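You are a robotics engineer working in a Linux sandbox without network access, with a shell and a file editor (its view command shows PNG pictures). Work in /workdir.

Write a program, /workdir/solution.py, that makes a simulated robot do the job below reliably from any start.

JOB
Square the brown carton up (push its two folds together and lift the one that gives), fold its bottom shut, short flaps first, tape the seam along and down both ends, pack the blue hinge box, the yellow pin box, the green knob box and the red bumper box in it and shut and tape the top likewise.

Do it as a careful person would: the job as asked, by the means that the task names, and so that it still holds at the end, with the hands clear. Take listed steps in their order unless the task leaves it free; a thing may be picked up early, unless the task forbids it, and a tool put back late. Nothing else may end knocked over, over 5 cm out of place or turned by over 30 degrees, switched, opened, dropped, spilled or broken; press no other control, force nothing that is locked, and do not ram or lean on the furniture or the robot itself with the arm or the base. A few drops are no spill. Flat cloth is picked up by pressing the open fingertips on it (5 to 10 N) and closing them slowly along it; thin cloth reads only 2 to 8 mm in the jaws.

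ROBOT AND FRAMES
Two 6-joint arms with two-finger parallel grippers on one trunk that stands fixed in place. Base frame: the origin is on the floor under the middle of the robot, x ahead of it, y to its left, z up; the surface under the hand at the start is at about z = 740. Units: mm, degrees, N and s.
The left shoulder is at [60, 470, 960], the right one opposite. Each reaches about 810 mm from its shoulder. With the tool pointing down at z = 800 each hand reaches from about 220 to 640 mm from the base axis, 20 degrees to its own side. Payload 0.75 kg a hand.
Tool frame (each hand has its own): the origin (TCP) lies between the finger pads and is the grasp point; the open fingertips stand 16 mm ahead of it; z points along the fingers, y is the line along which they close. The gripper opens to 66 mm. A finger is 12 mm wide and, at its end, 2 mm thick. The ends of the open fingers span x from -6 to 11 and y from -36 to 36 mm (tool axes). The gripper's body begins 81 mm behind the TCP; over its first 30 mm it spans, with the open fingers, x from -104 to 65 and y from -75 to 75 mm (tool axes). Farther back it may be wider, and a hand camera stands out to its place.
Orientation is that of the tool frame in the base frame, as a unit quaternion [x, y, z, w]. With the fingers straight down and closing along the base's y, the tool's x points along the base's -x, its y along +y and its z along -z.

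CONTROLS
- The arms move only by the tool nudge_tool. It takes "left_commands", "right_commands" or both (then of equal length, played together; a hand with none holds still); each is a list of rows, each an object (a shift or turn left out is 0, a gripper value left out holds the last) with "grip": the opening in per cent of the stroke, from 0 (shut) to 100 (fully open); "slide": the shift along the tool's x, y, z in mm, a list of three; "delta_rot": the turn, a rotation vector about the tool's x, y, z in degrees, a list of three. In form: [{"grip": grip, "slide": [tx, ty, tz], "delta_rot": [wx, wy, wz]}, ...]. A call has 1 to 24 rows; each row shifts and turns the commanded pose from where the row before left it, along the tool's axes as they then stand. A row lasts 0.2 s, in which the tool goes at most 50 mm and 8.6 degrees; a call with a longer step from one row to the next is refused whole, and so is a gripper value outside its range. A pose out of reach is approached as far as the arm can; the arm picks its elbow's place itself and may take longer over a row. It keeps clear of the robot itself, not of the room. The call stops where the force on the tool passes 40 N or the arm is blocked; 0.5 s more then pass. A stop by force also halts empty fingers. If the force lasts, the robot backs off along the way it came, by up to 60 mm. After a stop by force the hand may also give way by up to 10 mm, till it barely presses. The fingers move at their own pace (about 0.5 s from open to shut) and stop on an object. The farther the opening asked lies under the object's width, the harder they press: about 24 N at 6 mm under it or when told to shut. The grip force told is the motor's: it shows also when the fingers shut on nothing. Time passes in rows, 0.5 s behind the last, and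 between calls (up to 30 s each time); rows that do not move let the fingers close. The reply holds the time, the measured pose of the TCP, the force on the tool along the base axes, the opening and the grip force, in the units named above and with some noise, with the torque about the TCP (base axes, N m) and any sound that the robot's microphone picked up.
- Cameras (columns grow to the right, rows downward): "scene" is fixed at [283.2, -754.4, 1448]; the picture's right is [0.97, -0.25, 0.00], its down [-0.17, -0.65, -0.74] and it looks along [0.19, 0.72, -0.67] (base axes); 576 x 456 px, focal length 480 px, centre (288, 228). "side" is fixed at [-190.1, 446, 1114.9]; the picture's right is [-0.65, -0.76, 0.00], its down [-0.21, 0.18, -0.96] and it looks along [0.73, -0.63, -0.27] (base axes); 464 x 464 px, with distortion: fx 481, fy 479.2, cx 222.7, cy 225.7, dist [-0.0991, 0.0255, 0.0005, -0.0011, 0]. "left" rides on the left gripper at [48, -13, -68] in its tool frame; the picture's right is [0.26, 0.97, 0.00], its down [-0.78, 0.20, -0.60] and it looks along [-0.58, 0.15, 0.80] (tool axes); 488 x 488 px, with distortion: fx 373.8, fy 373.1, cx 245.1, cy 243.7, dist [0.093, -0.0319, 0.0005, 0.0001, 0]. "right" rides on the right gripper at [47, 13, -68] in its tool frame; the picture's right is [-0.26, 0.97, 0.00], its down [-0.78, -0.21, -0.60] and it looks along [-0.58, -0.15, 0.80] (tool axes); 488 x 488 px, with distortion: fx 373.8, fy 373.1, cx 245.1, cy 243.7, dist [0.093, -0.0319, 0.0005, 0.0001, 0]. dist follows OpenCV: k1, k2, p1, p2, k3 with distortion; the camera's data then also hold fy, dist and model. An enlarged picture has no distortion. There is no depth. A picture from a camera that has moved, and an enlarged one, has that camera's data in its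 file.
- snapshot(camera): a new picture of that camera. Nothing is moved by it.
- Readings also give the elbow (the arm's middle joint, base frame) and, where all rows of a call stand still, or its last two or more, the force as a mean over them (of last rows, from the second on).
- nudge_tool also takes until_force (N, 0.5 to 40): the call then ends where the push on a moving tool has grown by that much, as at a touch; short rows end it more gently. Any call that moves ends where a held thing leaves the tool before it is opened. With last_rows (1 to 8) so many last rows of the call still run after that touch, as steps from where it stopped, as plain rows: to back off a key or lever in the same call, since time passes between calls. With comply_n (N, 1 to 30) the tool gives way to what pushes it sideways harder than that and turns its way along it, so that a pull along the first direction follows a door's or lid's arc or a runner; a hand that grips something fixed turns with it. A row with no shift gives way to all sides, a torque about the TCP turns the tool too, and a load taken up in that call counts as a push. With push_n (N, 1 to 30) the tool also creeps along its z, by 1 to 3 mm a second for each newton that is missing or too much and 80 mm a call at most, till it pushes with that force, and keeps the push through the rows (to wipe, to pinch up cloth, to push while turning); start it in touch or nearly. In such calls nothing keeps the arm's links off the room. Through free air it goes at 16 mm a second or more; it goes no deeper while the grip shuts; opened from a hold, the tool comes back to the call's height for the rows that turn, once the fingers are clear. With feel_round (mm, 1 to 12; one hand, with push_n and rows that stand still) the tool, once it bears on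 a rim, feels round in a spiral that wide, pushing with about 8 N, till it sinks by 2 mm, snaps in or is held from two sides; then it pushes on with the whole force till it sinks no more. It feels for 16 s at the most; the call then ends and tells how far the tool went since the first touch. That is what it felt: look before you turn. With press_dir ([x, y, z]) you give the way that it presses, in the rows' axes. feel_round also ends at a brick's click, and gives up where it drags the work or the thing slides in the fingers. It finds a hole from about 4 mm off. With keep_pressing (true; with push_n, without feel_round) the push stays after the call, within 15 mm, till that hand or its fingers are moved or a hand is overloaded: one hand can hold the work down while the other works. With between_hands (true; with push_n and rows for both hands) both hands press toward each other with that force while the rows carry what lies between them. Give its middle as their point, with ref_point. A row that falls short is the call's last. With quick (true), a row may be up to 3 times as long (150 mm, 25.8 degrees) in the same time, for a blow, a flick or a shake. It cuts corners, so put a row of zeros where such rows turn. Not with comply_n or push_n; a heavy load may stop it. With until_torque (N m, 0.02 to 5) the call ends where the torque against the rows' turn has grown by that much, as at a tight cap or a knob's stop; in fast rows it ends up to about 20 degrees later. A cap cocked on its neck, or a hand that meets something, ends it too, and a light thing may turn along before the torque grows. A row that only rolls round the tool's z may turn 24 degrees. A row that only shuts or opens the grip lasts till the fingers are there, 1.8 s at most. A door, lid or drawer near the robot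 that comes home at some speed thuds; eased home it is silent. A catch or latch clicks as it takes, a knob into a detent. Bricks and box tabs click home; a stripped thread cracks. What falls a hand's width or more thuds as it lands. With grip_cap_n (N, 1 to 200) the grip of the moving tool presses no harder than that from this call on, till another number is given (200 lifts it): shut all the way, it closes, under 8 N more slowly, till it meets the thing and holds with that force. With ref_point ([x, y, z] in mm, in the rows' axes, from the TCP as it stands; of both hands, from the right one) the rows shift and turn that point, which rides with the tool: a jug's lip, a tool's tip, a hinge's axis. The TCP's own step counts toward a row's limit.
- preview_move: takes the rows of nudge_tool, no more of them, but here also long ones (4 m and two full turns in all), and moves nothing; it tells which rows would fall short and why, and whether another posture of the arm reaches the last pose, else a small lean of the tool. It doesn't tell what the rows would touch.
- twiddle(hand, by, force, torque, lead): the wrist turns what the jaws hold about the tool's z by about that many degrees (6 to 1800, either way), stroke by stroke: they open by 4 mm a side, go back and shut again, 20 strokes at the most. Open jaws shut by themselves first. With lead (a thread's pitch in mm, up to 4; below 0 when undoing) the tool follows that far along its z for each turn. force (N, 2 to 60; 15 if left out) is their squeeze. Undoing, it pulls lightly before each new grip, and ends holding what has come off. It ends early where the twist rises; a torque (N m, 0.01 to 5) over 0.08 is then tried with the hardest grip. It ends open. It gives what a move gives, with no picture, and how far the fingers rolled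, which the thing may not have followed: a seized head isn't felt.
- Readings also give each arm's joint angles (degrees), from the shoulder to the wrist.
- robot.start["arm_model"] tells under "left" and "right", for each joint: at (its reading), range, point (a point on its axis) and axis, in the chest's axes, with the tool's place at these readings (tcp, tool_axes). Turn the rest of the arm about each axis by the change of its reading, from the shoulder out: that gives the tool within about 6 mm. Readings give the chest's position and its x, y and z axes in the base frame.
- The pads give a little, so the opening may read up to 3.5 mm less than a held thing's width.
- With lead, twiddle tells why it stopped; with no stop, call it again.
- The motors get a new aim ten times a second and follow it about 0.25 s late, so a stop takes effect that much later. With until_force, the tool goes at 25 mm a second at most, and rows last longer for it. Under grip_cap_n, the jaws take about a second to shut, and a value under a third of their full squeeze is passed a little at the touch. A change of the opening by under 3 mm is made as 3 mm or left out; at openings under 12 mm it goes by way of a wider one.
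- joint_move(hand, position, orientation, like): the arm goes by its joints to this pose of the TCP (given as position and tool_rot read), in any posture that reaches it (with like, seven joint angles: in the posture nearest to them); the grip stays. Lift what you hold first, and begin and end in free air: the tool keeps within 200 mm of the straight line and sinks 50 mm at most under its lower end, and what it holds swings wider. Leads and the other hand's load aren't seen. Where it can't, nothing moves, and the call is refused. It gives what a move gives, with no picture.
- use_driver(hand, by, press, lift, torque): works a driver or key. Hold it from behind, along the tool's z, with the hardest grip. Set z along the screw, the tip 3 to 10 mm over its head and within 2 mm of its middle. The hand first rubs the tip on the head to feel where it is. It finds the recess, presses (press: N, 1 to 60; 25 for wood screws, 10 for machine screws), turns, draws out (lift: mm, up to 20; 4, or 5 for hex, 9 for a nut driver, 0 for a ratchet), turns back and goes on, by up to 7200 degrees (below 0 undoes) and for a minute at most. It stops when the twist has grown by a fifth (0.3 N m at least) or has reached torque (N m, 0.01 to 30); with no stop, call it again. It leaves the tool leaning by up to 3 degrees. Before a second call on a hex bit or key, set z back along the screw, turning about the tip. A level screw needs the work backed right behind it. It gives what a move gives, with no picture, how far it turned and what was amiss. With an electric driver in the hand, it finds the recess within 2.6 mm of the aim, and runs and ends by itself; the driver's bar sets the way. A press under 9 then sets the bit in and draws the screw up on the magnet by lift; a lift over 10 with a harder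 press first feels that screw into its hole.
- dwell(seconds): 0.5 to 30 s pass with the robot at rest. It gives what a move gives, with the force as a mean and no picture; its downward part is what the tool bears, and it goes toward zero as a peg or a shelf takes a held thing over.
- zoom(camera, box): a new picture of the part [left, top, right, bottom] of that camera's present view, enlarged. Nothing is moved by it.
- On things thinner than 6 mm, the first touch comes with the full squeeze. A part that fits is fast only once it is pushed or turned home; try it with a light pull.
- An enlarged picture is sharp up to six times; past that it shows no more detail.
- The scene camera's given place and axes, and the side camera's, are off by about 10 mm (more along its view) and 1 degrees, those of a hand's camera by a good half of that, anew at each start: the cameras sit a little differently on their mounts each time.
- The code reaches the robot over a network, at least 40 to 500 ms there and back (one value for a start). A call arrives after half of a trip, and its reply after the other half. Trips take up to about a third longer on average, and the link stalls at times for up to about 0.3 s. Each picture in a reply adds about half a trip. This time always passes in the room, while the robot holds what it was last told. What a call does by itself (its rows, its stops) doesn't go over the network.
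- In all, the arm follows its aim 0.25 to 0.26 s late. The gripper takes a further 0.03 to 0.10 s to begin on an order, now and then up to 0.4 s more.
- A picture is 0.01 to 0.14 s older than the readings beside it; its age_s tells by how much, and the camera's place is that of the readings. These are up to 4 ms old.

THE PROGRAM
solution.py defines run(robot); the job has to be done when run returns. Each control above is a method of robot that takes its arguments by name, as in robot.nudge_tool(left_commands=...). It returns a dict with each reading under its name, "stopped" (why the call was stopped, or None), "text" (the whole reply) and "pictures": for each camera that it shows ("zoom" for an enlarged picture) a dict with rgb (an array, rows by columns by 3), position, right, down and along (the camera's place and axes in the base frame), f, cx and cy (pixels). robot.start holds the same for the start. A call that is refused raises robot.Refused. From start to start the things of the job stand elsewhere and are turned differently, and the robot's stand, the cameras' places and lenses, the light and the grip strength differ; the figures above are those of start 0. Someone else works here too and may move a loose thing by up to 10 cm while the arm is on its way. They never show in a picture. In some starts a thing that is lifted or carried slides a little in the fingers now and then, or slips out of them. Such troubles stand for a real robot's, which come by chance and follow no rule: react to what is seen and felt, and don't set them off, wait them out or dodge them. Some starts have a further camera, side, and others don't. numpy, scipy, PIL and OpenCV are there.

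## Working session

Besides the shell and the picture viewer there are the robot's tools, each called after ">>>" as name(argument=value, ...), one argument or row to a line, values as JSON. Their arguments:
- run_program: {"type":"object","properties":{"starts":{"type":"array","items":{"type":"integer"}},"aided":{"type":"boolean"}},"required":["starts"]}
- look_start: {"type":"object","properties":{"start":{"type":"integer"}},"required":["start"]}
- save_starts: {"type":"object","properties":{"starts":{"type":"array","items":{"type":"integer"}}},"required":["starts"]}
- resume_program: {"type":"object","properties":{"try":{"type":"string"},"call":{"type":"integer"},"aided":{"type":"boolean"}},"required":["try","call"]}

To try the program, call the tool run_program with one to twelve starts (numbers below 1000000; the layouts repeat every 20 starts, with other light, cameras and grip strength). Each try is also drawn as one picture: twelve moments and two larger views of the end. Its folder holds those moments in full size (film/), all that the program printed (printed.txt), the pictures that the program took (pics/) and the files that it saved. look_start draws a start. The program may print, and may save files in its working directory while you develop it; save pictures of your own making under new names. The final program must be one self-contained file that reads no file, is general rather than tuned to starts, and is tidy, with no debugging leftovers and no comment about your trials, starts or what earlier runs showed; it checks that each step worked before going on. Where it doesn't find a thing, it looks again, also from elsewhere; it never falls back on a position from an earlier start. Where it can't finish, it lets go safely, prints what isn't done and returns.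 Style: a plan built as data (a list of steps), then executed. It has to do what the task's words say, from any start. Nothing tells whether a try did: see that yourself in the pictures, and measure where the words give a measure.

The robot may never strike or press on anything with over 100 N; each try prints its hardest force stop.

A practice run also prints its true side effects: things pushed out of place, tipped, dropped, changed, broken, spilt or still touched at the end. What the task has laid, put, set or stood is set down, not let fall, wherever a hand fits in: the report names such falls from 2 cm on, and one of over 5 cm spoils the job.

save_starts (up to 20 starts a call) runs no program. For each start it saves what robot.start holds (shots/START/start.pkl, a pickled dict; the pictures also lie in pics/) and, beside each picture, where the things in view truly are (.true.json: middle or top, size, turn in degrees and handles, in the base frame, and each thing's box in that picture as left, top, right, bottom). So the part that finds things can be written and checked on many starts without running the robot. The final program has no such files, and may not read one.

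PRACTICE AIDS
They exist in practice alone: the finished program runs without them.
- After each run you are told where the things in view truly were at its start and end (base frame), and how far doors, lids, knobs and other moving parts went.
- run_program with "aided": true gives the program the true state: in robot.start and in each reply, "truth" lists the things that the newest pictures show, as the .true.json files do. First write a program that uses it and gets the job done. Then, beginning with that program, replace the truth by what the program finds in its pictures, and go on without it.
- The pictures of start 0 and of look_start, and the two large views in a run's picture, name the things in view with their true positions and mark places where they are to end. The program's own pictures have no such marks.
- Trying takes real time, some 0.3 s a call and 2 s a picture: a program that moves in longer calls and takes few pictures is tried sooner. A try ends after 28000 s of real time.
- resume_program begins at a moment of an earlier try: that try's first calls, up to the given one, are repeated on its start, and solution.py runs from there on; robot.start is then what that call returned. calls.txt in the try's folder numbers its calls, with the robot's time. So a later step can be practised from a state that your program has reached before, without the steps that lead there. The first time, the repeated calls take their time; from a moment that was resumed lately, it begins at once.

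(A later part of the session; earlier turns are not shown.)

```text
truly, parts that move: brown carton left bottom flap turns from 90 (shut) to 0 (open) degrees: 0 at the start, 0 to 128.4 on the way, 89.7 at the end; brown carton front bottom flap turns from 90 (shut) to 0 (open) degrees: 0 at the start, -0.8 to 90.3 on the way, 90 at the end; brown carton left wall turns from 90 (shut) to 0 (open) degrees: 2 at the start, 2 to 135 on the way, 88.3 at the end; brown carton back bottom flap turns from 90 (shut) to 0 (open) degrees: 0 at the start, -1.4 to 90.3 on the way, 90 at the end; brown carton back wall turns from 90 (shut) to 0 (open) degrees: 178 at the start, 45 to 178 on the way, 91.7 at the end; brown carton left top flap turns from 90 (shut) to 0 (open) degrees: 0 at the start, -0.8 to 125.1 on the way, 90 at the end; brown carton front top flap turns from 90 (shut) to 0 (open) degrees: 0 at the start, -3.2 to 90.4 on the way, 90.3 at the end; brown carton right bottom flap turns from 90 (shut) to 0 (open) degrees: -0 at the start, -0 to 132.3 on the way, 89.7 at the end
Done: the carton is packed and taped at both ends.

start 164: the program ran to its end; ended at 1300 s after 712 calls; force stops 0; side effects: none; picture: runs/096_start164/film.png
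truly, at the start (base frame, mm): brown carton middle [453.0, -137.0, 742.0], turned -90.0 degrees; blue hinge box middle [404.0, 186.0, 769.0], turned -92.0 degrees; brown carton inside top [409.0, -137.0, 828.0], turned -90.0 degrees; yellow pin box middle [400.0, 72.0, 764.0], turned -92.0 degrees; green knob box middle [494.0, 183.0, 769.0], turned -92.0 degrees; red bumper box middle [490.0, 68.0, 761.0], turned -92.0 degrees; brown carton front bottom flap middle [360.0, -137.0, 742.0], turned to 0.0 degrees (shut 90.0, open 0.0); brown carton left bottom flap middle [364.0, -101.0, 749.0], turned to 0.0 degrees (shut 90.0, open 0.0); brown carton back bottom flap middle [358.0, -306.0, 752.0], turned to 0.0 degrees (shut 90.0, open 0.0); brown carton left wall middle [454.0, -102.0, 749.0], turned to 2.0 degrees (shut 90.0, open 0.0); brown carton back wall middle [452.0, -307.0, 752.0], turned to 178.0 degrees (shut 90.0, open 0.0); spares board middle [447.0, 130.0, 744.0], turned -92.0 degrees; brown carton right bottom flap middle [362.0, -342.0, 745.0], turned to -0.0 degrees (shut 90.0, open 0.0); brown carton right wall middle [452.0, -342.0, 745.0], turned to 2.0 degrees (shut 90.0, open 0.0); brown carton front top flap middle [547.0, -138.0, 742.0], turned to 0.0 degrees (shut 90.0, open 0.0); brown carton left top flap middle [544.0, -103.0, 749.0], turned to 0.0 degrees (shut 90.0, open 0.0)
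truly, at the end (base frame, mm): brown carton middle [465.0, -159.0, 792.0], turned -51.0 degrees; blue hinge box middle [410.0, -177.0, 766.0], turned -49.0 degrees; brown carton inside top [398.0, -214.0, 748.0], turned -51.0 degrees; yellow pin box middle [410.0, -291.0, 762.0], turned -46.0 degrees; green knob box middle [358.0, -222.0, 766.0], turned -52.0 degrees; red bumper box middle [461.0, -247.0, 760.0], turned -50.0 degrees; red tape gun middle [474.0, -543.0, 769.0], turned 0.0 degrees; brown carton right wall middle [477.0, -311.0, 792.0], turned to 87.9 degrees (shut 90.0, open 0.0); brown carton right top flap middle [448.0, -278.0, 839.0], turned to 90.0 degrees (shut 90.0, open 0.0); spares board middle [447.0, 130.0, 744.0], turned -92.0 degrees
truly, parts that move: brown carton front bottom flap turns from 90 (shut) to 0 (open) degrees: 0 at the start, -0.3 to 90.3 on the way, 90 at the end; brown carton left bottom flap turns from 90 (shut) to 0 (open) degrees: 0 at the start, 0 to 127.3 on the way, 89.7 at the end; brown carton back bottom flap turns from 90 (shut) to 0 (open) degrees: 0 at the start, -0.6 to 90.4 on the way, 90 at the end; brown carton left wall turns from 90 (shut) to 0 (open) degrees: 2 at the start, 2 to 135 on the way, 87.9 at the end; brown carton back wall turns from 90 (shut) to 0 (open) degrees: 178 at the start, 45 to 178 on the way, 92.1 at the end; brown carton right bottom flap turns from 90 (shut) to 0 (open) degrees: -0 at the start, -0 to 132.9 on the way, 89.7 at the end; brown carton right wall turns from 90 (shut) to 0 (open) degrees: 2 at the start, 2 to 135 on the way, 87.9 at the end; brown carton front top flap turns from 90 (shut) to 0 (open) degrees: 0 at the start, -3.7 to 90.4 on the way, 90.3 at the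 end
Could not pack the blue hinge box: stopped in row 6 (right hand): the held thing left the tool; the commanded pose is now the measured one.
Done: the carton is packed and taped at both ends.

start 185: the program ran to its end; ended at 1254 s after 717 calls; force stops 0; side effects: none; picture: runs/096_start185/film.png
truly, at the start (base frame, mm): brown carton middle [431.0, -179.0, 742.0], turned -107.0 degrees; blue hinge box middle [412.0, 192.0, 769.0], turned -97.0 degrees; brown carton inside top [388.0, -166.0, 828.0], turned -107.0 degrees; yellow pin box middle [397.0, 78.0, 764.0], turned -97.0 degrees; green knob box middle [502.0, 181.0, 769.0], turned -97.0 degrees; red bumper box middle [487.0, 66.0, 761.0], turned -97.0 degrees; spares board middle [450.0, 132.0, 744.0], turned -97.0 degrees; brown carton left bottom flap middle [356.0, -119.0, 749.0], turned to 0.0 degrees (shut 90.0, open 0.0); brown carton front bottom flap middle [341.0, -151.0, 742.0], turned to 0.0 degrees (shut 90.0, open 0.0); brown carton left wall middle [441.0, -146.0, 749.0], turned to 2.0 degrees (shut 90.0, open 0.0); brown carton back bottom flap middle [291.0, -314.0, 752.0], turned to 0.0 degrees (shut 90.0, open 0.0); brown carton right bottom flap middle [284.0, -348.0, 745.0], turned to -0.0 degrees (shut 90.0, open 0.0); brown carton back wall middle [381.0, -342.0, 752.0], turned to 178.0 degrees (shut 90.0, open 0.0); brown carton left top flap middle [527.0, -173.0, 749.0], turned to 0.0 degrees (shut 90.0, open 0.0); brown carton right wall middle [370.0, -375.0, 745.0], turned to 2.0 degrees (shut 90.0, open 0.0); brown carton front top flap middle [521.0, -207.0, 742.0], turned to 0.0 degrees (shut 90.0, open 0.0)
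truly, at the end (base frame, mm): brown carton middle [459.0, -142.0, 792.0], turned -50.0 degrees; blue hinge box middle [402.0, -160.0, 766.0], turned -49.0 degrees; brown carton inside top [393.0, -198.0, 748.0], turned -50.0 degrees; yellow pin box middle [403.0, -275.0, 762.0], turned -43.0 degrees; green knob box middle [356.0, -207.0, 766.0], turned -51.0 degrees; red bumper box middle [459.0, -230.0, 760.0], turned -50.0 degrees; red tape gun middle [484.0, -561.0, 769.0], turned 1.0 degrees; brown carton right top flap middle [445.0, -261.0, 839.0], turned to 90.0 degrees (shut 90.0, open 0.0); brown carton right wall middle [474.0, -293.0, 792.0], turned to 87.8 degrees (shut 90.0, open 0.0); brown carton back top flap middle [364.0, -231.0, 843.0], turned to 90.2 degrees (shut 90.0, open 0.0); brown carton right bottom flap middle [445.0, -261.0, 745.0], turned to 89.7 degrees (shut 90.0, open 0.0); brown carton front top flap middle [426.0, -170.0, 843.0], turned to 90.3 degrees (shut 90.0, open 0.0); brown carton back wall middle [331.0, -259.0, 792.0], turned to 92.2 degrees (shut 90.0, open 0.0); carton leaflet middle [728.0, -196.0, 873.0], turned -86.0 degrees; brown carton back bottom flap middle [364.0, -231.0, 742.0], turned to 90.0 degrees (shut 90.0, open 0.0); brown carton left top flap middle [345.0, -139.0, 839.0], turned to 90.0 degrees (shut 90.0, open 0.0)
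truly, parts that move: brown carton left bottom flap turns from 90 (shut) to 0 (open) degrees: 0 at the start, 0 to 128.6 on the way, 89.7 at the end; brown carton front bottom flap turns from 90 (shut) to 0 (open) degrees: 0 at the start, -0.6 to 90.3 on the way, 90 at the end; brown carton left wall turns from 90 (shut) to 0 (open) degrees: 2 at the start, 2 to 135 on the way, 87.8 at the end; brown carton back bottom flap turns from 90 (shut) to 0 (open) degrees: 0 at the start, -1.1 to 90.4 on the way, 90 at the end; brown carton right bottom flap turns from 90 (shut) to 0 (open) degrees: -0 at the start, -0 to 132.3 on the way, 89.7 at the end; brown carton back wall turns from 90 (shut) to 0 (open) degrees: 178 at the start, 45 to 178 on the way, 92.2 at the end; brown carton left top flap turns from 90 (shut) to 0 (open) degrees: 0 at the start, -0.2 to 125.2 on the way, 90 at the end; brown carton right wall turns from 90 (shut) to 0 (open) degrees: 2 at the start, 2 to 135 on the way, 87.8 at the end
Done: the carton is packed and taped at both ends.

start 206: the program ran to its end; ended at 1422 s after 679 calls; force stops 0; side effects: none; picture: runs/096_start206/film.png
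truly, at the start (base frame, mm): brown carton middle [458.0, -142.0, 742.0], turned -89.0 degrees; blue hinge box middle [367.0, 197.0, 769.0], turned -74.0 degrees; brown carton inside top [414.0, -143.0, 828.0], turned -89.0 degrees; yellow pin box middle [398.0, 86.0, 764.0], turned -74.0 degrees; green knob box middle [454.0, 221.0, 769.0], turned -74.0 degrees; red bumper box middle [485.0, 111.0, 761.0], turned -74.0 degrees; brown carton left bottom flap middle [367.0, -109.0, 749.0], turned to 0.0 degrees (shut 90.0, open 0.0); brown carton front bottom flap middle [364.0, -144.0, 742.0], turned to 0.0 degrees (shut 90.0, open 0.0); brown carton left wall middle [457.0, -107.0, 749.0], turned to 2.0 degrees (shut 90.0, open 0.0); brown carton back bottom flap middle [368.0, -314.0, 752.0], turned to 0.0 degrees (shut 90.0, open 0.0); spares board middle [425.0, 156.0, 744.0], turned -74.0 degrees; brown carton left top flap middle [547.0, -105.0, 749.0], turned to 0.0 degrees (shut 90.0, open 0.0); brown carton front top flap middle [552.0, -140.0, 742.0], turned to 0.0 degrees (shut 90.0, open 0.0); brown carton back wall middle [462.0, -312.0, 752.0], turned to 178.0 degrees (shut 90.0, open 0.0); brown carton right bottom flap middle [373.0, -349.0, 745.0], turned to -0.0 degrees (shut 90.0, open 0.0); brown carton right wall middle [463.0, -347.0, 745.0], turned to 2.0 degrees (shut 90.0, open 0.0)
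truly, at the end (base frame, mm): brown carton middle [458.0, -147.0, 792.0], turned -50.0 degrees; blue hinge box middle [401.0, -158.0, 767.0], turned -50.0 degrees; brown carton inside top [391.0, -202.0, 748.0], turned -50.0 degrees; yellow pin box middle [402.0, -273.0, 762.0], turned -45.0 degrees; green knob box middle [349.0, -203.0, 767.0], turned -50.0 degrees; red bumper box middle [456.0, -228.0, 760.0], turned -50.0 degrees; red tape gun middle [474.0, -535.0, 769.0], turned 5.0 degrees; spares board middle [425.0, 156.0, 744.0], turned -74.0 degrees; brown carton right wall middle [471.0, -298.0, 792.0], turned to 88.4 degrees (shut 90.0, open 0.0); brown carton right top flap middle [442.0, -265.0, 839.0], turned to 90.0 degrees (shut 90.0, open 0.0)
truly, parts that move: brown carton left bottom flap turns from 90 (shut) to 0 (open) degrees: 0 at the start, 0 to 127.8 on the way, 89.7 at the end; brown carton front bottom flap turns from 90 (shut) to 0 (open) degrees: 0 at the start, -0.7 to 90.3 on the way, 90 at the end; brown carton left wall turns from 90 (shut) to 0 (open) degrees: 2 at the start, 2 to 135 on the way, 88.4 at the end; brown carton back bottom flap turns from 90 (shut) to 0 (open) degrees: 0 at the start, -1.1 to 90.4 on the way, 90 at the end; brown carton left top flap turns from 90 (shut) to 0 (open) degrees: 0 at the start, -0.1 to 125 on the way, 90 at the end; brown carton front top flap turns from 90 (shut) to 0 (open) degrees: 0 at the start, -2.6 to 90.5 on the way, 90.3 at the end; brown carton back wall turns from 90 (shut) to 0 (open) degrees: 178 at the start, 45 to 178 on the way, 91.6 at the end; brown carton right bottom flap turns from 90 (shut) to 0 (open) degrees: -0 at the start, -0 to 133.1 on the way, 89.7 at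 the end
Done: the carton is packed and taped at both ends.

start 227: the program ran to its end; ended at 1549 s after 794 calls; force stops 1, the hardest at 40 N; side effects: none; picture: runs/096_start227/film.png
truly, at the start (base frame, mm): brown carton middle [435.0, -149.0, 742.0], turned -89.0 degrees; blue hinge box middle [399.0, 187.0, 769.0], turned -92.0 degrees; brown carton inside top [391.0, -150.0, 828.0], turned -89.0 degrees; yellow pin box middle [395.0, 73.0, 764.0], turned -92.0 degrees; green knob box middle [489.0, 184.0, 769.0], turned -92.0 degrees; red bumper box middle [485.0, 69.0, 761.0], turned -92.0 degrees; brown carton left bottom flap middle [345.0, -115.0, 749.0], turned to 0.0 degrees (shut 90.0, open 0.0); brown carton front bottom flap middle [342.0, -150.0, 742.0], turned to 0.0 degrees (shut 90.0, open 0.0); brown carton left wall middle [435.0, -114.0, 749.0], turned to 2.0 degrees (shut 90.0, open 0.0); brown carton back bottom flap middle [344.0, -320.0, 752.0], turned to 0.0 degrees (shut 90.0, open 0.0); brown carton left top flap middle [525.0, -113.0, 749.0], turned to 0.0 degrees (shut 90.0, open 0.0); brown carton front top flap middle [529.0, -148.0, 742.0], turned to 0.0 degrees (shut 90.0, open 0.0); brown carton back wall middle [437.0, -319.0, 752.0], turned to 178.0 degrees (shut 90.0, open 0.0); brown carton right bottom flap middle [348.0, -355.0, 745.0], turned to -0.0 degrees (shut 90.0, open 0.0); spares board middle [442.0, 131.0, 744.0], turned -92.0 degrees; brown carton right wall middle [438.0, -354.0, 745.0], turned to 2.0 degrees (shut 90.0, open 0.0)
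truly, at the end (base frame, mm): brown carton middle [452.0, -154.0, 792.0], turned -50.0 degrees; blue hinge box middle [397.0, -171.0, 766.0], turned -49.0 degrees; brown carton inside top [385.0, -209.0, 748.0], turned -50.0 degrees; yellow pin box middle [398.0, -287.0, 762.0], turned -45.0 degrees; green knob box middle [347.0, -214.0, 766.0], turned -49.0 degrees; red bumper box middle [451.0, -240.0, 760.0], turned -50.0 degrees; red tape gun middle [479.0, -571.0, 769.0], turned -1.0 degrees; brown carton right top flap middle [436.0, -273.0, 839.0], turned to 90.0 degrees (shut 90.0, open 0.0); brown carton right wall middle [464.0, -305.0, 792.0], turned to 88.2 degrees (shut 90.0, open 0.0); brown carton back top flap middle [355.0, -241.0, 843.0], turned to 90.2 degrees (shut 90.0, open 0.0); carton leaflet middle [727.0, -260.0, 873.0], turned -85.0 degrees; brown carton front top flap middle [419.0, -181.0, 843.0], turned to 90.3 degrees (shut 90.0, open 0.0); brown carton right bottom flap middle [436.0, -273.0, 745.0], turned to 89.7 degrees (shut 90.0, open 0.0); brown carton back wall middle [322.0, -269.0, 792.0], turned to 91.8 degrees (shut 90.0, open 0.0); brown carton back bottom flap middle [355.0, -241.0, 742.0], turned to 90.0 degrees (shut 90.0, open 0.0); brown carton left top flap middle [337.0, -150.0, 839.0], turned to 90.0 degrees (shut 90.0, open 0.0)
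truly, parts that move: brown carton left bottom flap turns from 90 (shut) to 0 (open) degrees: 0 at the start, 0 to 130.3 on the way, 89.7 at the end; brown carton front bottom flap turns from 90 (shut) to 0 (open) degrees: 0 at the start, -0.5 to 90.3 on the way, 90 at the end; brown carton left wall turns from 90 (shut) to 0 (open) degrees: 2 at the start, 2 to 135 on the way, 88.2 at the end; brown carton back bottom flap turns from 90 (shut) to 0 (open) degrees: 0 at the start, -0.8 to 90.4 on the way, 90 at the end; brown carton left top flap turns from 90 (shut) to 0 (open) degrees: 0 at the start, 0 to 125.2 on the way, 90 at the end; brown carton front top flap turns from 90 (shut) to 0 (open) degrees: 0 at the start, -2.3 to 90.4 on the way, 90.3 at the end; brown carton back wall turns from 90 (shut) to 0 (open) degrees: 178 at the start, 45 to 178 on the way, 91.8 at the end; brown carton right bottom flap turns from 90 (shut) to 0 (open) degrees: -0 at the start, -0.1 to 132.5 on the way, 89.7 at the end
Could not square the carton up: stopped in row 19 (left hand): the force on the tool passed its limit at 40 N (the readings are from after the stop); the commanded pose is now the measured one.
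Could not pack the green knob box: stopped in row 3 (left hand): the held thing left the tool; the commanded pose is now the measured one.
Done: the carton is packed and taped at both ends.

start 248: the program ran to its end; ended at 1296 s after 688 calls; force stops 0; side effects: none; picture: runs/096_start248/film.png
truly, at the start (base frame, mm): brown carton middle [413.0, -172.0, 742.0], turned -100.0 degrees; blue hinge box middle [396.0, 189.0, 769.0], turned -90.0 degrees; brown carton inside top [369.0, -164.0, 828.0], turned -100.0 degrees; yellow pin box middle [397.0, 74.0, 764.0], turned -90.0 degrees; green knob box middle [486.0, 189.0, 769.0], turned -90.0 degrees; red bumper box middle [487.0, 74.0, 761.0], turned -90.0 degrees; brown carton left bottom flap middle [330.0, -121.0, 749.0], turned to 0.0 degrees (shut 90.0, open 0.0); brown carton front bottom flap middle [320.0, -155.0, 742.0], turned to 0.0 degrees (shut 90.0, open 0.0); brown carton left wall middle [419.0, -137.0, 749.0], turned to 2.0 degrees (shut 90.0, open 0.0); spares board middle [442.0, 134.0, 744.0], turned -90.0 degrees; brown carton left top flap middle [508.0, -152.0, 749.0], turned to 0.0 degrees (shut 90.0, open 0.0); brown carton back bottom flap middle [291.0, -323.0, 752.0], turned to 0.0 degrees (shut 90.0, open 0.0); brown carton front top flap middle [505.0, -188.0, 742.0], turned to 0.0 degrees (shut 90.0, open 0.0); brown carton back wall middle [384.0, -339.0, 752.0], turned to 178.0 degrees (shut 90.0, open 0.0); brown carton back top flap middle [476.0, -355.0, 752.0], turned to 0.0 degrees (shut 90.0, open 0.0); carton leaflet middle [709.0, -234.0, 873.0], turned -88.0 degrees
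truly, at the end (base frame, mm): brown carton middle [456.0, -146.0, 792.0], turned -51.0 degrees; blue hinge box middle [399.0, -162.0, 766.0], turned -51.0 degrees; brown carton inside top [388.0, -201.0, 748.0], turned -51.0 degrees; yellow pin box middle [398.0, -278.0, 762.0], turned -42.0 degrees; green knob box middle [349.0, -210.0, 766.0], turned -51.0 degrees; red bumper box middle [452.0, -233.0, 760.0], turned -50.0 degrees; red tape gun middle [477.0, -580.0, 769.0], turned 5.0 degrees; brown carton right top flap middle [439.0, -265.0, 839.0], turned to 90.0 degrees (shut 90.0, open 0.0); brown carton right wall middle [468.0, -298.0, 792.0], turned to 88.0 degrees (shut 90.0, open 0.0); brown carton back top flap middle [358.0, -233.0, 843.0], turned to 90.2 degrees (shut 90.0, open 0.0); carton leaflet middle [709.0, -234.0, 873.0], turned -88.0 degrees; brown carton front top flap middle [422.0, -173.0, 843.0], turned to 90.3 degrees (shut 90.0, open 0.0); brown carton back wall middle [325.0, -261.0, 792.0], turned to 92.0 degrees (shut 90.0, open 0.0); brown carton back bottom flap middle [358.0, -233.0, 742.0], turned to 90.0 degrees (shut 90.0, open 0.0); spares board middle [442.0, 134.0, 744.0], turned -90.0 degrees; brown carton left top flap middle [341.0, -142.0, 839.0], turned to 90.0 degrees (shut 90.0, open 0.0)
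truly, parts that move: brown carton left bottom flap turns from 90 (shut) to 0 (open) degrees: 0 at the start, 0 to 125.3 on the way, 89.7 at the end; brown carton front bottom flap turns from 90 (shut) to 0 (open) degrees: 0 at the start, -0.1 to 90.3 on the way, 90 at the end; brown carton left wall turns from 90 (shut) to 0 (open) degrees: 2 at the start, 2 to 135 on the way, 88 at the end; brown carton left top flap turns from 90 (shut) to 0 (open) degrees: 0 at the start, -0.7 to 125.2 on the way, 90 at the end; brown carton back bottom flap turns from 90 (shut) to 0 (open) degrees: 0 at the start, -0.5 to 90.4 on the way, 90 at the end; brown carton front top flap turns from 90 (shut) to 0 (open) degrees: 0 at the start, -1.7 to 90.4 on the way, 90.3 at the end; brown carton back wall turns from 90 (shut) to 0 (open) degrees: 178 at the start, 45 to 178 on the way, 92 at the end; brown carton back top flap turns from 90 (shut) to 0 (open) degrees: 0 at the start, -7.1 to 90.3 on the way, 90.2 at the end
Done: the carton is packed and taped at both ends.

start 269: the program ran to its end; ended at 1381 s after 682 calls; force stops 0; side effects: none; picture: runs/096_start269/film.png
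truly, at the start (base frame, mm): brown carton middle [419.0, -130.0, 742.0], turned -91.0 degrees; blue hinge box middle [395.0, 188.0, 769.0], turned -91.0 degrees; brown carton inside top [375.0, -129.0, 828.0], turned -91.0 degrees; yellow pin box middle [392.0, 73.0, 764.0], turned -91.0 degrees; green knob box middle [484.0, 186.0, 769.0], turned -91.0 degrees; red bumper box middle [482.0, 71.0, 761.0], turned -91.0 degrees; spares board middle [438.0, 132.0, 744.0], turned -91.0 degrees; brown carton front bottom flap middle [326.0, -128.0, 742.0], turned to 0.0 degrees (shut 90.0, open 0.0); brown carton back bottom flap middle [322.0, -298.0, 752.0], turned to 0.0 degrees (shut 90.0, open 0.0); brown carton back wall middle [416.0, -300.0, 752.0], turned to 178.0 degrees (shut 90.0, open 0.0); brown carton left bottom flap middle [330.0, -93.0, 749.0], turned to 0.0 degrees (shut 90.0, open 0.0); brown carton left wall middle [420.0, -95.0, 749.0], turned to 2.0 degrees (shut 90.0, open 0.0); brown carton front top flap middle [513.0, -132.0, 742.0], turned to 0.0 degrees (shut 90.0, open 0.0); brown carton back top flap middle [510.0, -301.0, 752.0], turned to 0.0 degrees (shut 90.0, open 0.0); brown carton left top flap middle [510.0, -96.0, 749.0], turned to 0.0 degrees (shut 90.0, open 0.0); brown carton right top flap middle [505.0, -336.0, 745.0], turned to -0.0 degrees (shut 90.0, open 0.0)
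truly, at the end (base frame, mm): brown carton middle [463.0, -149.0, 792.0], turned -51.0 degrees; blue hinge box middle [406.0, -164.0, 766.0], turned -50.0 degrees; brown carton inside top [396.0, -204.0, 748.0], turned -51.0 degrees; yellow pin box middle [408.0, -282.0, 762.0], turned -46.0 degrees; green knob box middle [359.0, -214.0, 766.0], turned -52.0 degrees; red bumper box middle [460.0, -236.0, 760.0], turned -51.0 degrees; red tape gun middle [482.0, -601.0, 769.0], turned 31.0 degrees; brown carton right top flap middle [446.0, -268.0, 839.0], turned to 90.0 degrees (shut 90.0, open 0.0); brown carton right wall middle [475.0, -301.0, 792.0], turned to 88.2 degrees (shut 90.0, open 0.0); brown carton back top flap middle [365.0, -236.0, 843.0], turned to 90.2 degrees (shut 90.0, open 0.0); brown carton back wall middle [332.0, -264.0, 792.0], turned to 91.8 degrees (shut 90.0, open 0.0); brown carton front top flap middle [429.0, -177.0, 843.0], turned to 90.3 degrees (shut 90.0, open 0.0); carton leaflet middle [711.0, -227.0, 873.0], turned -95.0 degrees; spares board middle [438.0, 132.0, 744.0], turned -91.0 degrees; brown carton back bottom flap middle [365.0, -236.0, 742.0], turned to 90.0 degrees (shut 90.0, open 0.0)
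truly, parts that move: brown carton front bottom flap turns from 90 (shut) to 0 (open) degrees: 0 at the start, -0.5 to 90.3 on the way, 90 at the end; brown carton back bottom flap turns from 90 (shut) to 0 (open) degrees: 0 at the start, -0.8 to 90.3 on the way, 90 at the end; brown carton back wall turns from 90 (shut) to 0 (open) degrees: 178 at the start, 45 to 178 on the way, 91.8 at the end; brown carton left bottom flap turns from 90 (shut) to 0 (open) degrees: 0 at the start, 0 to 127.9 on the way, 89.7 at the end; brown carton left wall turns from 90 (shut) to 0 (open) degrees: 2 at the start, 2 to 135 on the way, 88.2 at the end; brown carton front top flap turns from 90 (shut) to 0 (open) degrees: 0 at the start, -4 to 90.3 on the way, 90.3 at the end; brown carton back top flap turns from 90 (shut) to 0 (open) degrees: 0 at the start, -4.3 to 90.3 on the way, 90.2 at the end; brown carton left top flap turns from 90 (shut) to 0 (open) degrees: 0 at the start, -1.4 to 125.2 on the way, 90 at the end
Done: the carton is packed and taped at both ends.

start 290: the program ran to its end; ended at 1309 s after 716 calls; force stops 0; side effects: none; picture: runs/096_start290/film.png
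truly, at the start (base frame, mm): brown carton middle [415.0, -171.0, 742.0], turned -76.0 degrees; blue hinge box middle [395.0, 180.0, 769.0], turned -90.0 degrees; brown carton inside top [372.0, -181.0, 828.0], turned -76.0 degrees; yellow pin box middle [395.0, 65.0, 764.0], turned -90.0 degrees; green knob box middle [485.0, 180.0, 769.0], turned -90.0 degrees; red bumper box middle [485.0, 65.0, 761.0], turned -90.0 degrees; brown carton front bottom flap middle [324.0, -193.0, 742.0], turned to 0.0 degrees (shut 90.0, open 0.0); brown carton left bottom flap middle [320.0, -158.0, 749.0], turned to 0.0 degrees (shut 90.0, open 0.0); brown carton left wall middle [407.0, -137.0, 749.0], turned to 2.0 degrees (shut 90.0, open 0.0); brown carton back bottom flap middle [366.0, -358.0, 752.0], turned to 0.0 degrees (shut 90.0, open 0.0); brown carton back wall middle [457.0, -335.0, 752.0], turned to 178.0 degrees (shut 90.0, open 0.0); spares board middle [440.0, 125.0, 744.0], turned -90.0 degrees; brown carton right bottom flap middle [378.0, -391.0, 745.0], turned to -0.0 degrees (shut 90.0, open 0.0); brown carton right wall middle [465.0, -370.0, 745.0], turned to 2.0 degrees (shut 90.0, open 0.0); brown carton left top flap middle [494.0, -115.0, 749.0], turned to 0.0 degrees (shut 90.0, open 0.0); brown carton front top flap middle [506.0, -148.0, 742.0], turned to 0.0 degrees (shut 90.0, open 0.0)
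truly, at the end (base frame, mm): brown carton middle [457.0, -149.0, 792.0], turned -51.0 degrees; blue hinge box middle [402.0, -160.0, 766.0], turned -50.0 degrees; brown carton inside top [390.0, -204.0, 748.0], turned -51.0 degrees; yellow pin box middle [404.0, -277.0, 762.0], turned -51.0 degrees; green knob box middle [349.0, -205.0, 766.0], turned -50.0 degrees; red bumper box middle [455.0, -230.0, 760.0], turned -50.0 degrees; red tape gun middle [479.0, -571.0, 769.0], turned 1.0 degrees; brown carton right top flap middle [440.0, -267.0, 839.0], turned to 90.0 degrees (shut 90.0, open 0.0); brown carton right wall middle [468.0, -300.0, 792.0], turned to 88.6 degrees (shut 90.0, open 0.0); brown carton back top flap middle [358.0, -234.0, 843.0], turned to 90.2 degrees (shut 90.0, open 0.0); brown carton front top flap middle [424.0, -176.0, 843.0], turned to 90.3 degrees (shut 90.0, open 0.0); brown carton right bottom flap middle [440.0, -267.0, 745.0], turned to 89.7 degrees (shut 90.0, open 0.0); brown carton back wall middle [325.0, -262.0, 792.0], turned to 91.4 degrees (shut 90.0, open 0.0); carton leaflet middle [755.0, -230.0, 873.0], turned -76.0 degrees; brown carton back bottom flap middle [358.0, -234.0, 742.0], turned to 90.0 degrees (shut 90.0, open 0.0); brown carton left top flap middle [342.0, -144.0, 839.0], turned to 90.0 degrees (shut 90.0, open 0.0)
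truly, parts that move: brown carton front bottom flap turns from 90 (shut) to 0 (open) degrees: 0 at the start, -0.9 to 90.3 on the way, 90 at the end; brown carton left bottom flap turns from 90 (shut) to 0 (open) degrees: 0 at the start, 0 to 129.3 on the way, 89.7 at the end; brown carton left wall turns from 90 (shut) to 0 (open) degrees: 2 at the start, 2 to 135 on the way, 88.6 at the end; brown carton back bottom flap turns from 90 (shut) to 0 (open) degrees: 0 at the start, -1.4 to 90.4 on the way, 90 at the end; brown carton back wall turns from 90 (shut) to 0 (open) degrees: 178 at the start, 45 to 178 on the way, 91.4 at the end; brown carton right bottom flap turns from 90 (shut) to 0 (open) degrees: -0 at the start, -0 to 132.1 on the way, 89.7 at the end; brown carton right wall turns from 90 (shut) to 0 (open) degrees: 2 at the start, 2 to 135 on the way, 88.6 at the end; brown carton left top flap turns from 90 (shut) to 0 (open) degrees: 0 at the start, -1.5 to 125.2 on the way, 90 at the end
Done: the carton is packed and taped at both ends.
```

View /workdir/runs/096_start122/film.png

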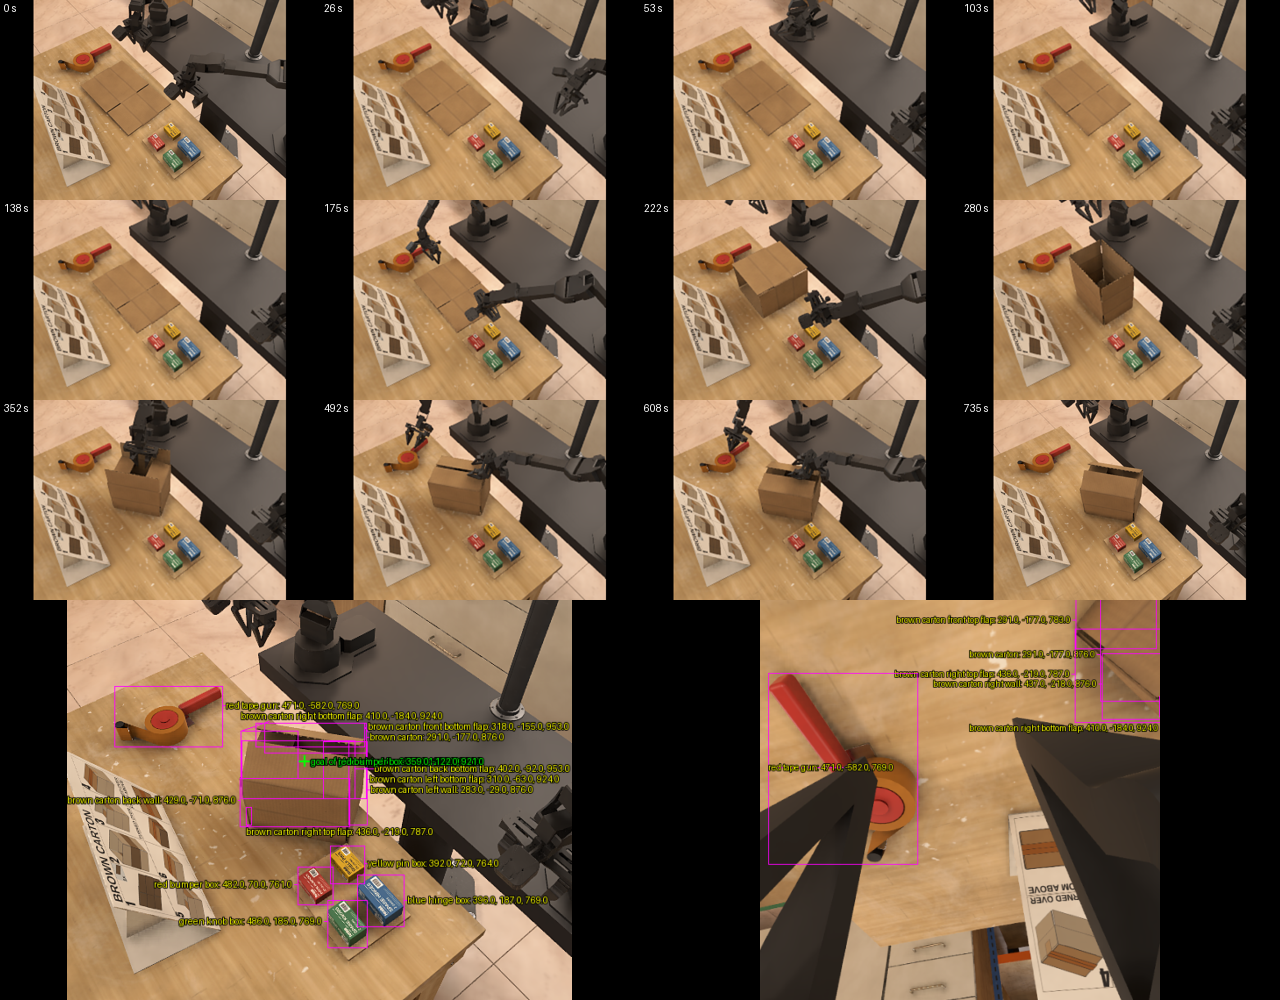

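```bash
cd /workdir; ls runs/096_start122 runs/096_start122/film; ls runs/096_start122/pics | grep png | tr '\n' ' '; echo; sed -n 195,394p runs/096_start122/calls.txt | grep -v nudge_tool | awk '{printf "%s:%s:%s ", $1,$2,substr($4,1,2)}'
```

```text
runs/096_start122:
calls.txt
film
film.png
pics
printed.txt
solution.py

runs/096_start122/film:
00_0s.png
01_26s.png
02_53s.png
03_103s.png
04_138s.png
05_175s.png
06_222s.png
07_280s.png
08_352s.png
09_492s.png
10_608s.png
11_735s.png
000_left.png 000_right.png 000_scene.png 000_side.png 007_left.png 012_left.png 016_left.png 020_left.png 024_left.png 027_left.png 032_right.png 036_right.png 040_right.png 043_right.png 047_right.png 051_right.png 056_left.png 061_right.png 065_right.png 069_right.png 088_right.png 104_right.png 132_right.png 155_right.png 159_right.png 162_right.png 166_right.png 182_right.png 195_right.png 213_left.png 231_right.png 254_right.png 257_right.png 265_right.png 269_right.png 280_right.png 283_right.png 286_right.png 297_right.png 301_right.png 303_right.png 306_right.png 311_right.png 317_right.png 323_right.png 326_right.png 345_right.png 348_right.png 357_right.png 361_right.png 373_right.png 376_right.png 386_right.png 390_right.png 393_right.png 396_right.png 404_right.png 409_right.png 417_right.png 419_right.png 421_right.png 
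195:387.2:dw 196:387.3:sn 216:428.2:dw 217:428.2:sn 219:432.7:dw 220:432.7:sn 226:442.2:dw 227:442.3:sn 230:446.6:dw 231:446.7:sn 237:460.9:jo 240:467.7:dw 241:467.7:sn 243:472.4:dw 244:472.5:sn 246:479.0:dw 247:479.0:sn 256:492.8:dw 257:492.9:sn 260:497.7:dw 261:497.8:sn 263:503.8:sn 266:512.5:sn 270:517.9:sn 276:525.3:sn 282:532.1:sn 285:536.8:sn 301:576.8:dw 302:576.8:sn 304:582.2:dw 305:582.2:sn 313:600.0:dw 314:600.1:sn 317:604.7:dw 318:604.8:sn 325:618.8:jo 328:622.9:dw 329:623.0:sn 331:628.3:dw 332:628.4:sn 340:643.4:dw 341:643.5:sn 344:647.8:dw 345:647.8:sn 348:655.7:sn 351:663.7:sn 359:672.1:sn 363:679.7:sn 371:686.7:sn 373:689.6:sn 375:693.1:sn 393:732.7:jo 394:735.2:jo 
```

```bash
cd /workdir; cat > dev/sheet.py <<'EOF'
import cv2, sys, numpy as np, glob
run, size, per, *names = sys.argv[1:]; size, per = int(size), int(per)
im = []
for n in names:
    f = glob.glob(f'/workdir/runs/{run}/pics/{n}_*.png')[0]; a = cv2.resize(cv2.imread(f), (size, size), interpolation=cv2.INTER_AREA)
    cv2.putText(a, n, (4, 16), 0, 0.55, (0, 255, 0), 2); im.append(a)
while len(im) % per: im.append(im[0] * 0)
cv2.imwrite('/workdir/tmp/a.png', np.vstack([np.hstack(im[i:i + per]) for i in range(0, len(im), per)]))
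EOF
python3 dev/sheet.py 096_start122 260 5 254 257 269 280 283 301 303 306 311 317 323 326 345 361 373 390 393 396 404 409 417 419 421
```

```text
(no output)
```

View /workdir/tmp/a.png

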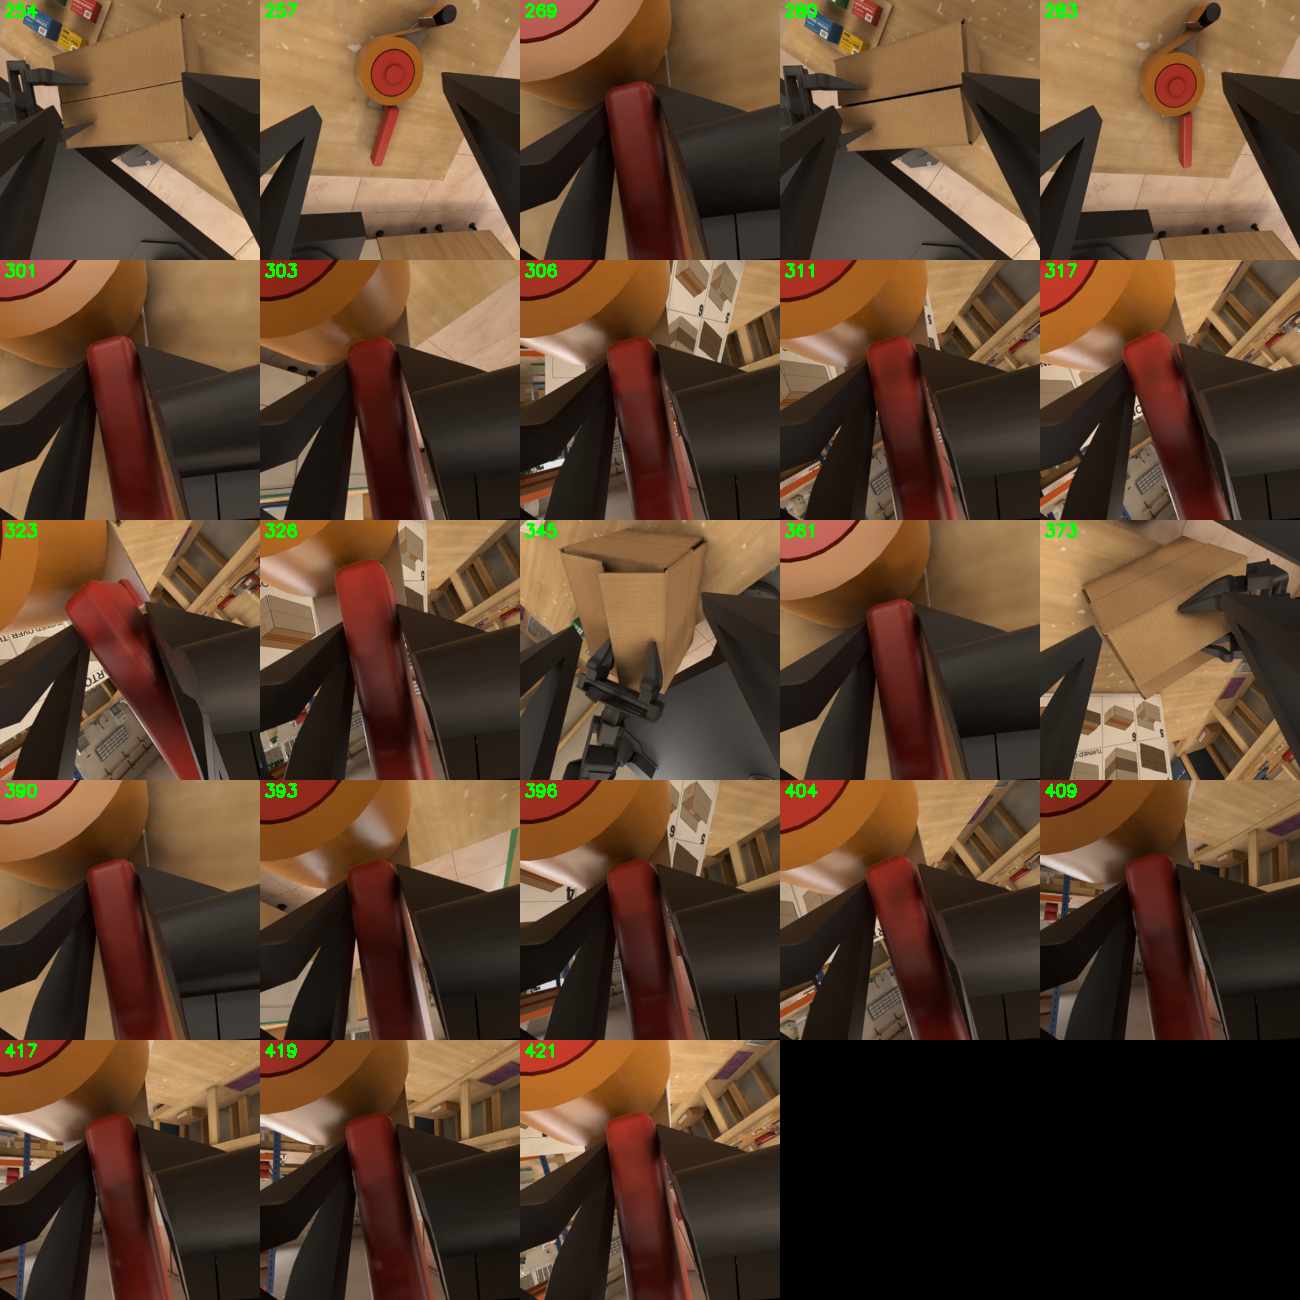

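```bash
cd /workdir; sed -n 228,240p runs/096_start122/calls.txt | tr '\n' ';'; cat > solution.py <<'EOF'
def run(robot):
    r = robot.start
    print(r['left_position'], r['left_wrist_force'], r.get('stopped'))
    r = robot.dwell(seconds=1)
    print(r['left_position'], r['left_wrist_force'], r['right_position'], r['right_gripper_width'])
EOF
```

```text
228 444.5 s nudge_tool;229 445.5 s nudge_tool;230 446.6 s dwell;231 446.7 s snapshot;232 451.1 s nudge_tool;233 451.9 s nudge_tool;234 452.8 s nudge_tool;235 454.9 s nudge_tool;236 460.1 s nudge_tool;237 460.9 s joint_move;238 461.9 s nudge_tool;239 466.6 s nudge_tool;240 467.7 s dwell;
```

>>> resume_program(
  try="096_start122",
  call=230,
)

```text
start 122: the program ran to its end; ended at 448 s after 1 calls; force stops 0; side effects: spares carton back bottom is still touched; spares carton front bottom is still touched; spares gun is still touched; picture: runs/097_start122/film.png
truly, at the start (base frame, mm): brown carton middle [435.0, -176.0, 742.0], turned -86.0 degrees; blue hinge box middle [395.0, 180.0, 769.0], turned -90.0 degrees; brown carton inside top [391.0, -179.0, 828.0], turned -86.0 degrees; yellow pin box middle [395.0, 65.0, 764.0], turned -90.0 degrees; green knob box middle [485.0, 180.0, 769.0], turned -90.0 degrees; red bumper box middle [485.0, 65.0, 761.0], turned -90.0 degrees; spares board middle [440.0, 125.0, 744.0], turned -90.0 degrees; brown carton front bottom flap middle [342.0, -183.0, 742.0], turned to 0.0 degrees (shut 90.0, open 0.0); brown carton left bottom flap middle [343.0, -148.0, 749.0], turned to 0.0 degrees (shut 90.0, open 0.0); brown carton back bottom flap middle [355.0, -353.0, 752.0], turned to 0.0 degrees (shut 90.0, open 0.0); brown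 carton left wall middle [433.0, -141.0, 749.0], turned to 2.0 degrees (shut 90.0, open 0.0); brown carton back wall middle [448.0, -345.0, 752.0], turned to 178.0 degrees (shut 90.0, open 0.0); brown carton right bottom flap middle [361.0, -387.0, 745.0], turned to -0.0 degrees (shut 90.0, open 0.0); brown carton right wall middle [451.0, -381.0, 745.0], turned to 2.0 degrees (shut 90.0, open 0.0); brown carton left top flap middle [522.0, -134.0, 749.0], turned to 0.0 degrees (shut 90.0, open 0.0); brown carton front top flap middle [529.0, -169.0, 742.0], turned to 0.0 degrees (shut 90.0, open 0.0)
truly, at the end (base frame, mm): brown carton middle [309.0, -243.0, 876.0], turned -52.0 degrees; blue hinge box middle [395.0, 180.0, 769.0], turned -90.0 degrees; brown carton inside top [377.0, -189.0, 921.0], turned -52.0 degrees; yellow pin box middle [395.0, 65.0, 764.0], turned -90.0 degrees; green knob box middle [485.0, 180.0, 769.0], turned -90.0 degrees; red bumper box middle [485.0, 65.0, 761.0], turned -90.0 degrees; brown carton left bottom flap middle [329.0, -130.0, 923.0], turned to 90.0 degrees (shut 90.0, open 0.0); red tape gun middle [467.0, -583.0, 769.0], turned 1.0 degrees; brown carton front bottom flap middle [343.0, -216.0, 927.0], turned to 90.3 degrees (shut 90.0, open 0.0); brown carton back bottom flap middle [415.0, -166.0, 927.0], turned to 90.3 degrees (shut 90.0, open 0.0); brown carton left wall middle [303.0, -96.0, 876.0], turned to 87.8 degrees (shut 90.0, open 0.0); brown carton back wall middle [449.0, -140.0, 876.0], turned to 92.2 degrees (shut 90.0, open 0.0); brown carton right bottom flap middle [429.0, -252.0, 923.0], turned to 90.0 degrees (shut 90.0, open 0.0); brown carton left top flap middle [303.0, -95.0, 786.0], turned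 to 0.0 degrees (shut 90.0, open 0.0); brown carton right wall middle [455.0, -287.0, 876.0], turned to 87.8 degrees (shut 90.0, open 0.0); brown carton back top flap middle [449.0, -140.0, 783.0], turned to 0.1 degrees (shut 90.0, open 0.0)
truly, parts that move: brown carton front bottom flap turns from 90 (shut) to 0 (open) degrees: 0 at the start, -0.3 to 90.3 on the way, 90.3 at the end; brown carton left bottom flap turns from 90 (shut) to 0 (open) degrees: 0 at the start, 0 to 127.6 on the way, 90 at the end; brown carton back bottom flap turns from 90 (shut) to 0 (open) degrees: 0 at the start, -0.7 to 90.3 on the way, 90.3 at the end; brown carton left wall turns from 90 (shut) to 0 (open) degrees: 2 at the start, 2 to 135 on the way, 87.8 at the end; brown carton back wall turns from 90 (shut) to 0 (open) degrees: 178 at the start, 45 to 178 on the way, 92.2 at the end; brown carton right bottom flap turns from 90 (shut) to 0 (open) degrees: -0 at the start, -0 to 132.8 on the way, 90 at the end; brown carton right wall turns from 90 (shut) to 0 (open) degrees: 2 at the start, 2 to 135 on the way, 87.8 at the end; brown carton left top flap turns from 90 (shut) to 0 (open) degrees: 0 at the start, 0 to 0 on the way, 0 at the end
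[343.2, -147.3, 939.6] [-0.1, -1.4, 20.2] None
[343.2, -147.3, 939.6] [-0.9, -0.3, 20.6] [435.9, -611.0, 776.0] 21.8
```

>>> resume_program(
  try="096_start122",
  call=232,
)

```text
start 122: the program ran to its end; ended at 453 s after 1 calls; force stops 0; side effects: spares carton back bottom is still touched; spares carton front bottom is still touched; picture: runs/098_start122/film.png
truly, at the start (base frame, mm): brown carton middle [435.0, -176.0, 742.0], turned -86.0 degrees; blue hinge box middle [395.0, 180.0, 769.0], turned -90.0 degrees; brown carton inside top [391.0, -179.0, 828.0], turned -86.0 degrees; yellow pin box middle [395.0, 65.0, 764.0], turned -90.0 degrees; green knob box middle [485.0, 180.0, 769.0], turned -90.0 degrees; red bumper box middle [485.0, 65.0, 761.0], turned -90.0 degrees; spares board middle [440.0, 125.0, 744.0], turned -90.0 degrees; brown carton front bottom flap middle [342.0, -183.0, 742.0], turned to 0.0 degrees (shut 90.0, open 0.0); brown carton left bottom flap middle [343.0, -148.0, 749.0], turned to 0.0 degrees (shut 90.0, open 0.0); brown carton back bottom flap middle [355.0, -353.0, 752.0], turned to 0.0 degrees (shut 90.0, open 0.0); brown carton left wall middle [433.0, -141.0, 749.0], turned to 2.0 degrees (shut 90.0, open 0.0); brown carton back wall middle [448.0, -345.0, 752.0], turned to 178.0 degrees (shut 90.0, open 0.0); brown carton right bottom flap middle [361.0, -387.0, 745.0], turned to -0.0 degrees (shut 90.0, open 0.0); brown carton right wall middle [451.0, -381.0, 745.0], turned to 2.0 degrees (shut 90.0, open 0.0); brown carton left top flap middle [522.0, -134.0, 749.0], turned to 0.0 degrees (shut 90.0, open 0.0); brown carton front top flap middle [529.0, -169.0, 742.0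], turned to 0.0 degrees (shut 90.0, open 0.0)
truly, at the end (base frame, mm): brown carton middle [310.0, -242.0, 876.0], turned -52.0 degrees; blue hinge box middle [395.0, 180.0, 769.0], turned -90.0 degrees; brown carton inside top [378.0, -188.0, 921.0], turned -52.0 degrees; yellow pin box middle [395.0, 65.0, 764.0], turned -90.0 degrees; green knob box middle [485.0, 180.0, 769.0], turned -90.0 degrees; red bumper box middle [485.0, 65.0, 761.0], turned -90.0 degrees; brown carton left bottom flap middle [330.0, -130.0, 924.0], turned to 89.6 degrees (shut 90.0, open 0.0); brown carton front bottom flap middle [343.0, -215.0, 933.0], turned to 81.7 degrees (shut 90.0, open 0.0); brown carton back bottom flap middle [416.0, -166.0, 931.0], turned to 85.1 degrees (shut 90.0, open 0.0); red tape gun middle [445.0, -592.0, 769.0], turned 19.0 degrees; brown carton left wall middle [304.0, -95.0, 876.0], turned to 87.8 degrees (shut 90.0, open 0.0); brown carton back wall middle [450.0, -139.0, 876.0], turned to 92.2 degrees (shut 90.0, open 0.0); brown carton right bottom flap middle [430.0, -251.0, 923.0], turned to 89.6 degrees (shut 90.0, open 0.0); brown carton left top flap middle [304.0, -95.0, 787.0], turned to 0.0 degrees (shut 90.0, open 0.0); brown carton front top flap middle [312.0, -240.0, 783.0], turned to 3.5 degrees (shut 90.0, open 0.0); brown carton back top flap middle [449.0, -139.0, 783.0], turned to 0.8 degrees (shut 90.0, open 0.0)
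truly, parts that move: brown carton front bottom flap turns from 90 (shut) to 0 (open) degrees: 0 at the start, 0 to 90.3 on the way, 81.7 at the end; brown carton left bottom flap turns from 90 (shut) to 0 (open) degrees: 0 at the start, 0 to 90 on the way, 89.6 at the end; brown carton back bottom flap turns from 90 (shut) to 0 (open) degrees: 0 at the start, 0 to 90.3 on the way, 85.1 at the end; brown carton left wall turns from 90 (shut) to 0 (open) degrees: 2 at the start, 2 to 87.8 on the way, 87.8 at the end; brown carton back wall turns from 90 (shut) to 0 (open) degrees: 178 at the start, 92.2 to 178 on the way, 92.2 at the end; brown carton right bottom flap turns from 90 (shut) to 0 (open) degrees: -0 at the start, -0 to 90 on the way, 89.6 at the end; brown carton right wall turns from 90 (shut) to 0 (open) degrees: 2 at the start, 2 to 2 on the way, 2 at the end; brown carton left top flap turns from 90 (shut) to 0 (open) degrees: 0 at the start, 0 to 0 on the way, 0 at the end
[343.2, -148.6, 945.2] [-0.1, 1.0, 2.6] stopped in row 14 (right hand): the held thing left the tool; the commanded pose is now the measured one
[343.1, -148.8, 945.9] [-0.6, 1.5, 1.9] [434.7, -601.4, 843.4] 0.0
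```

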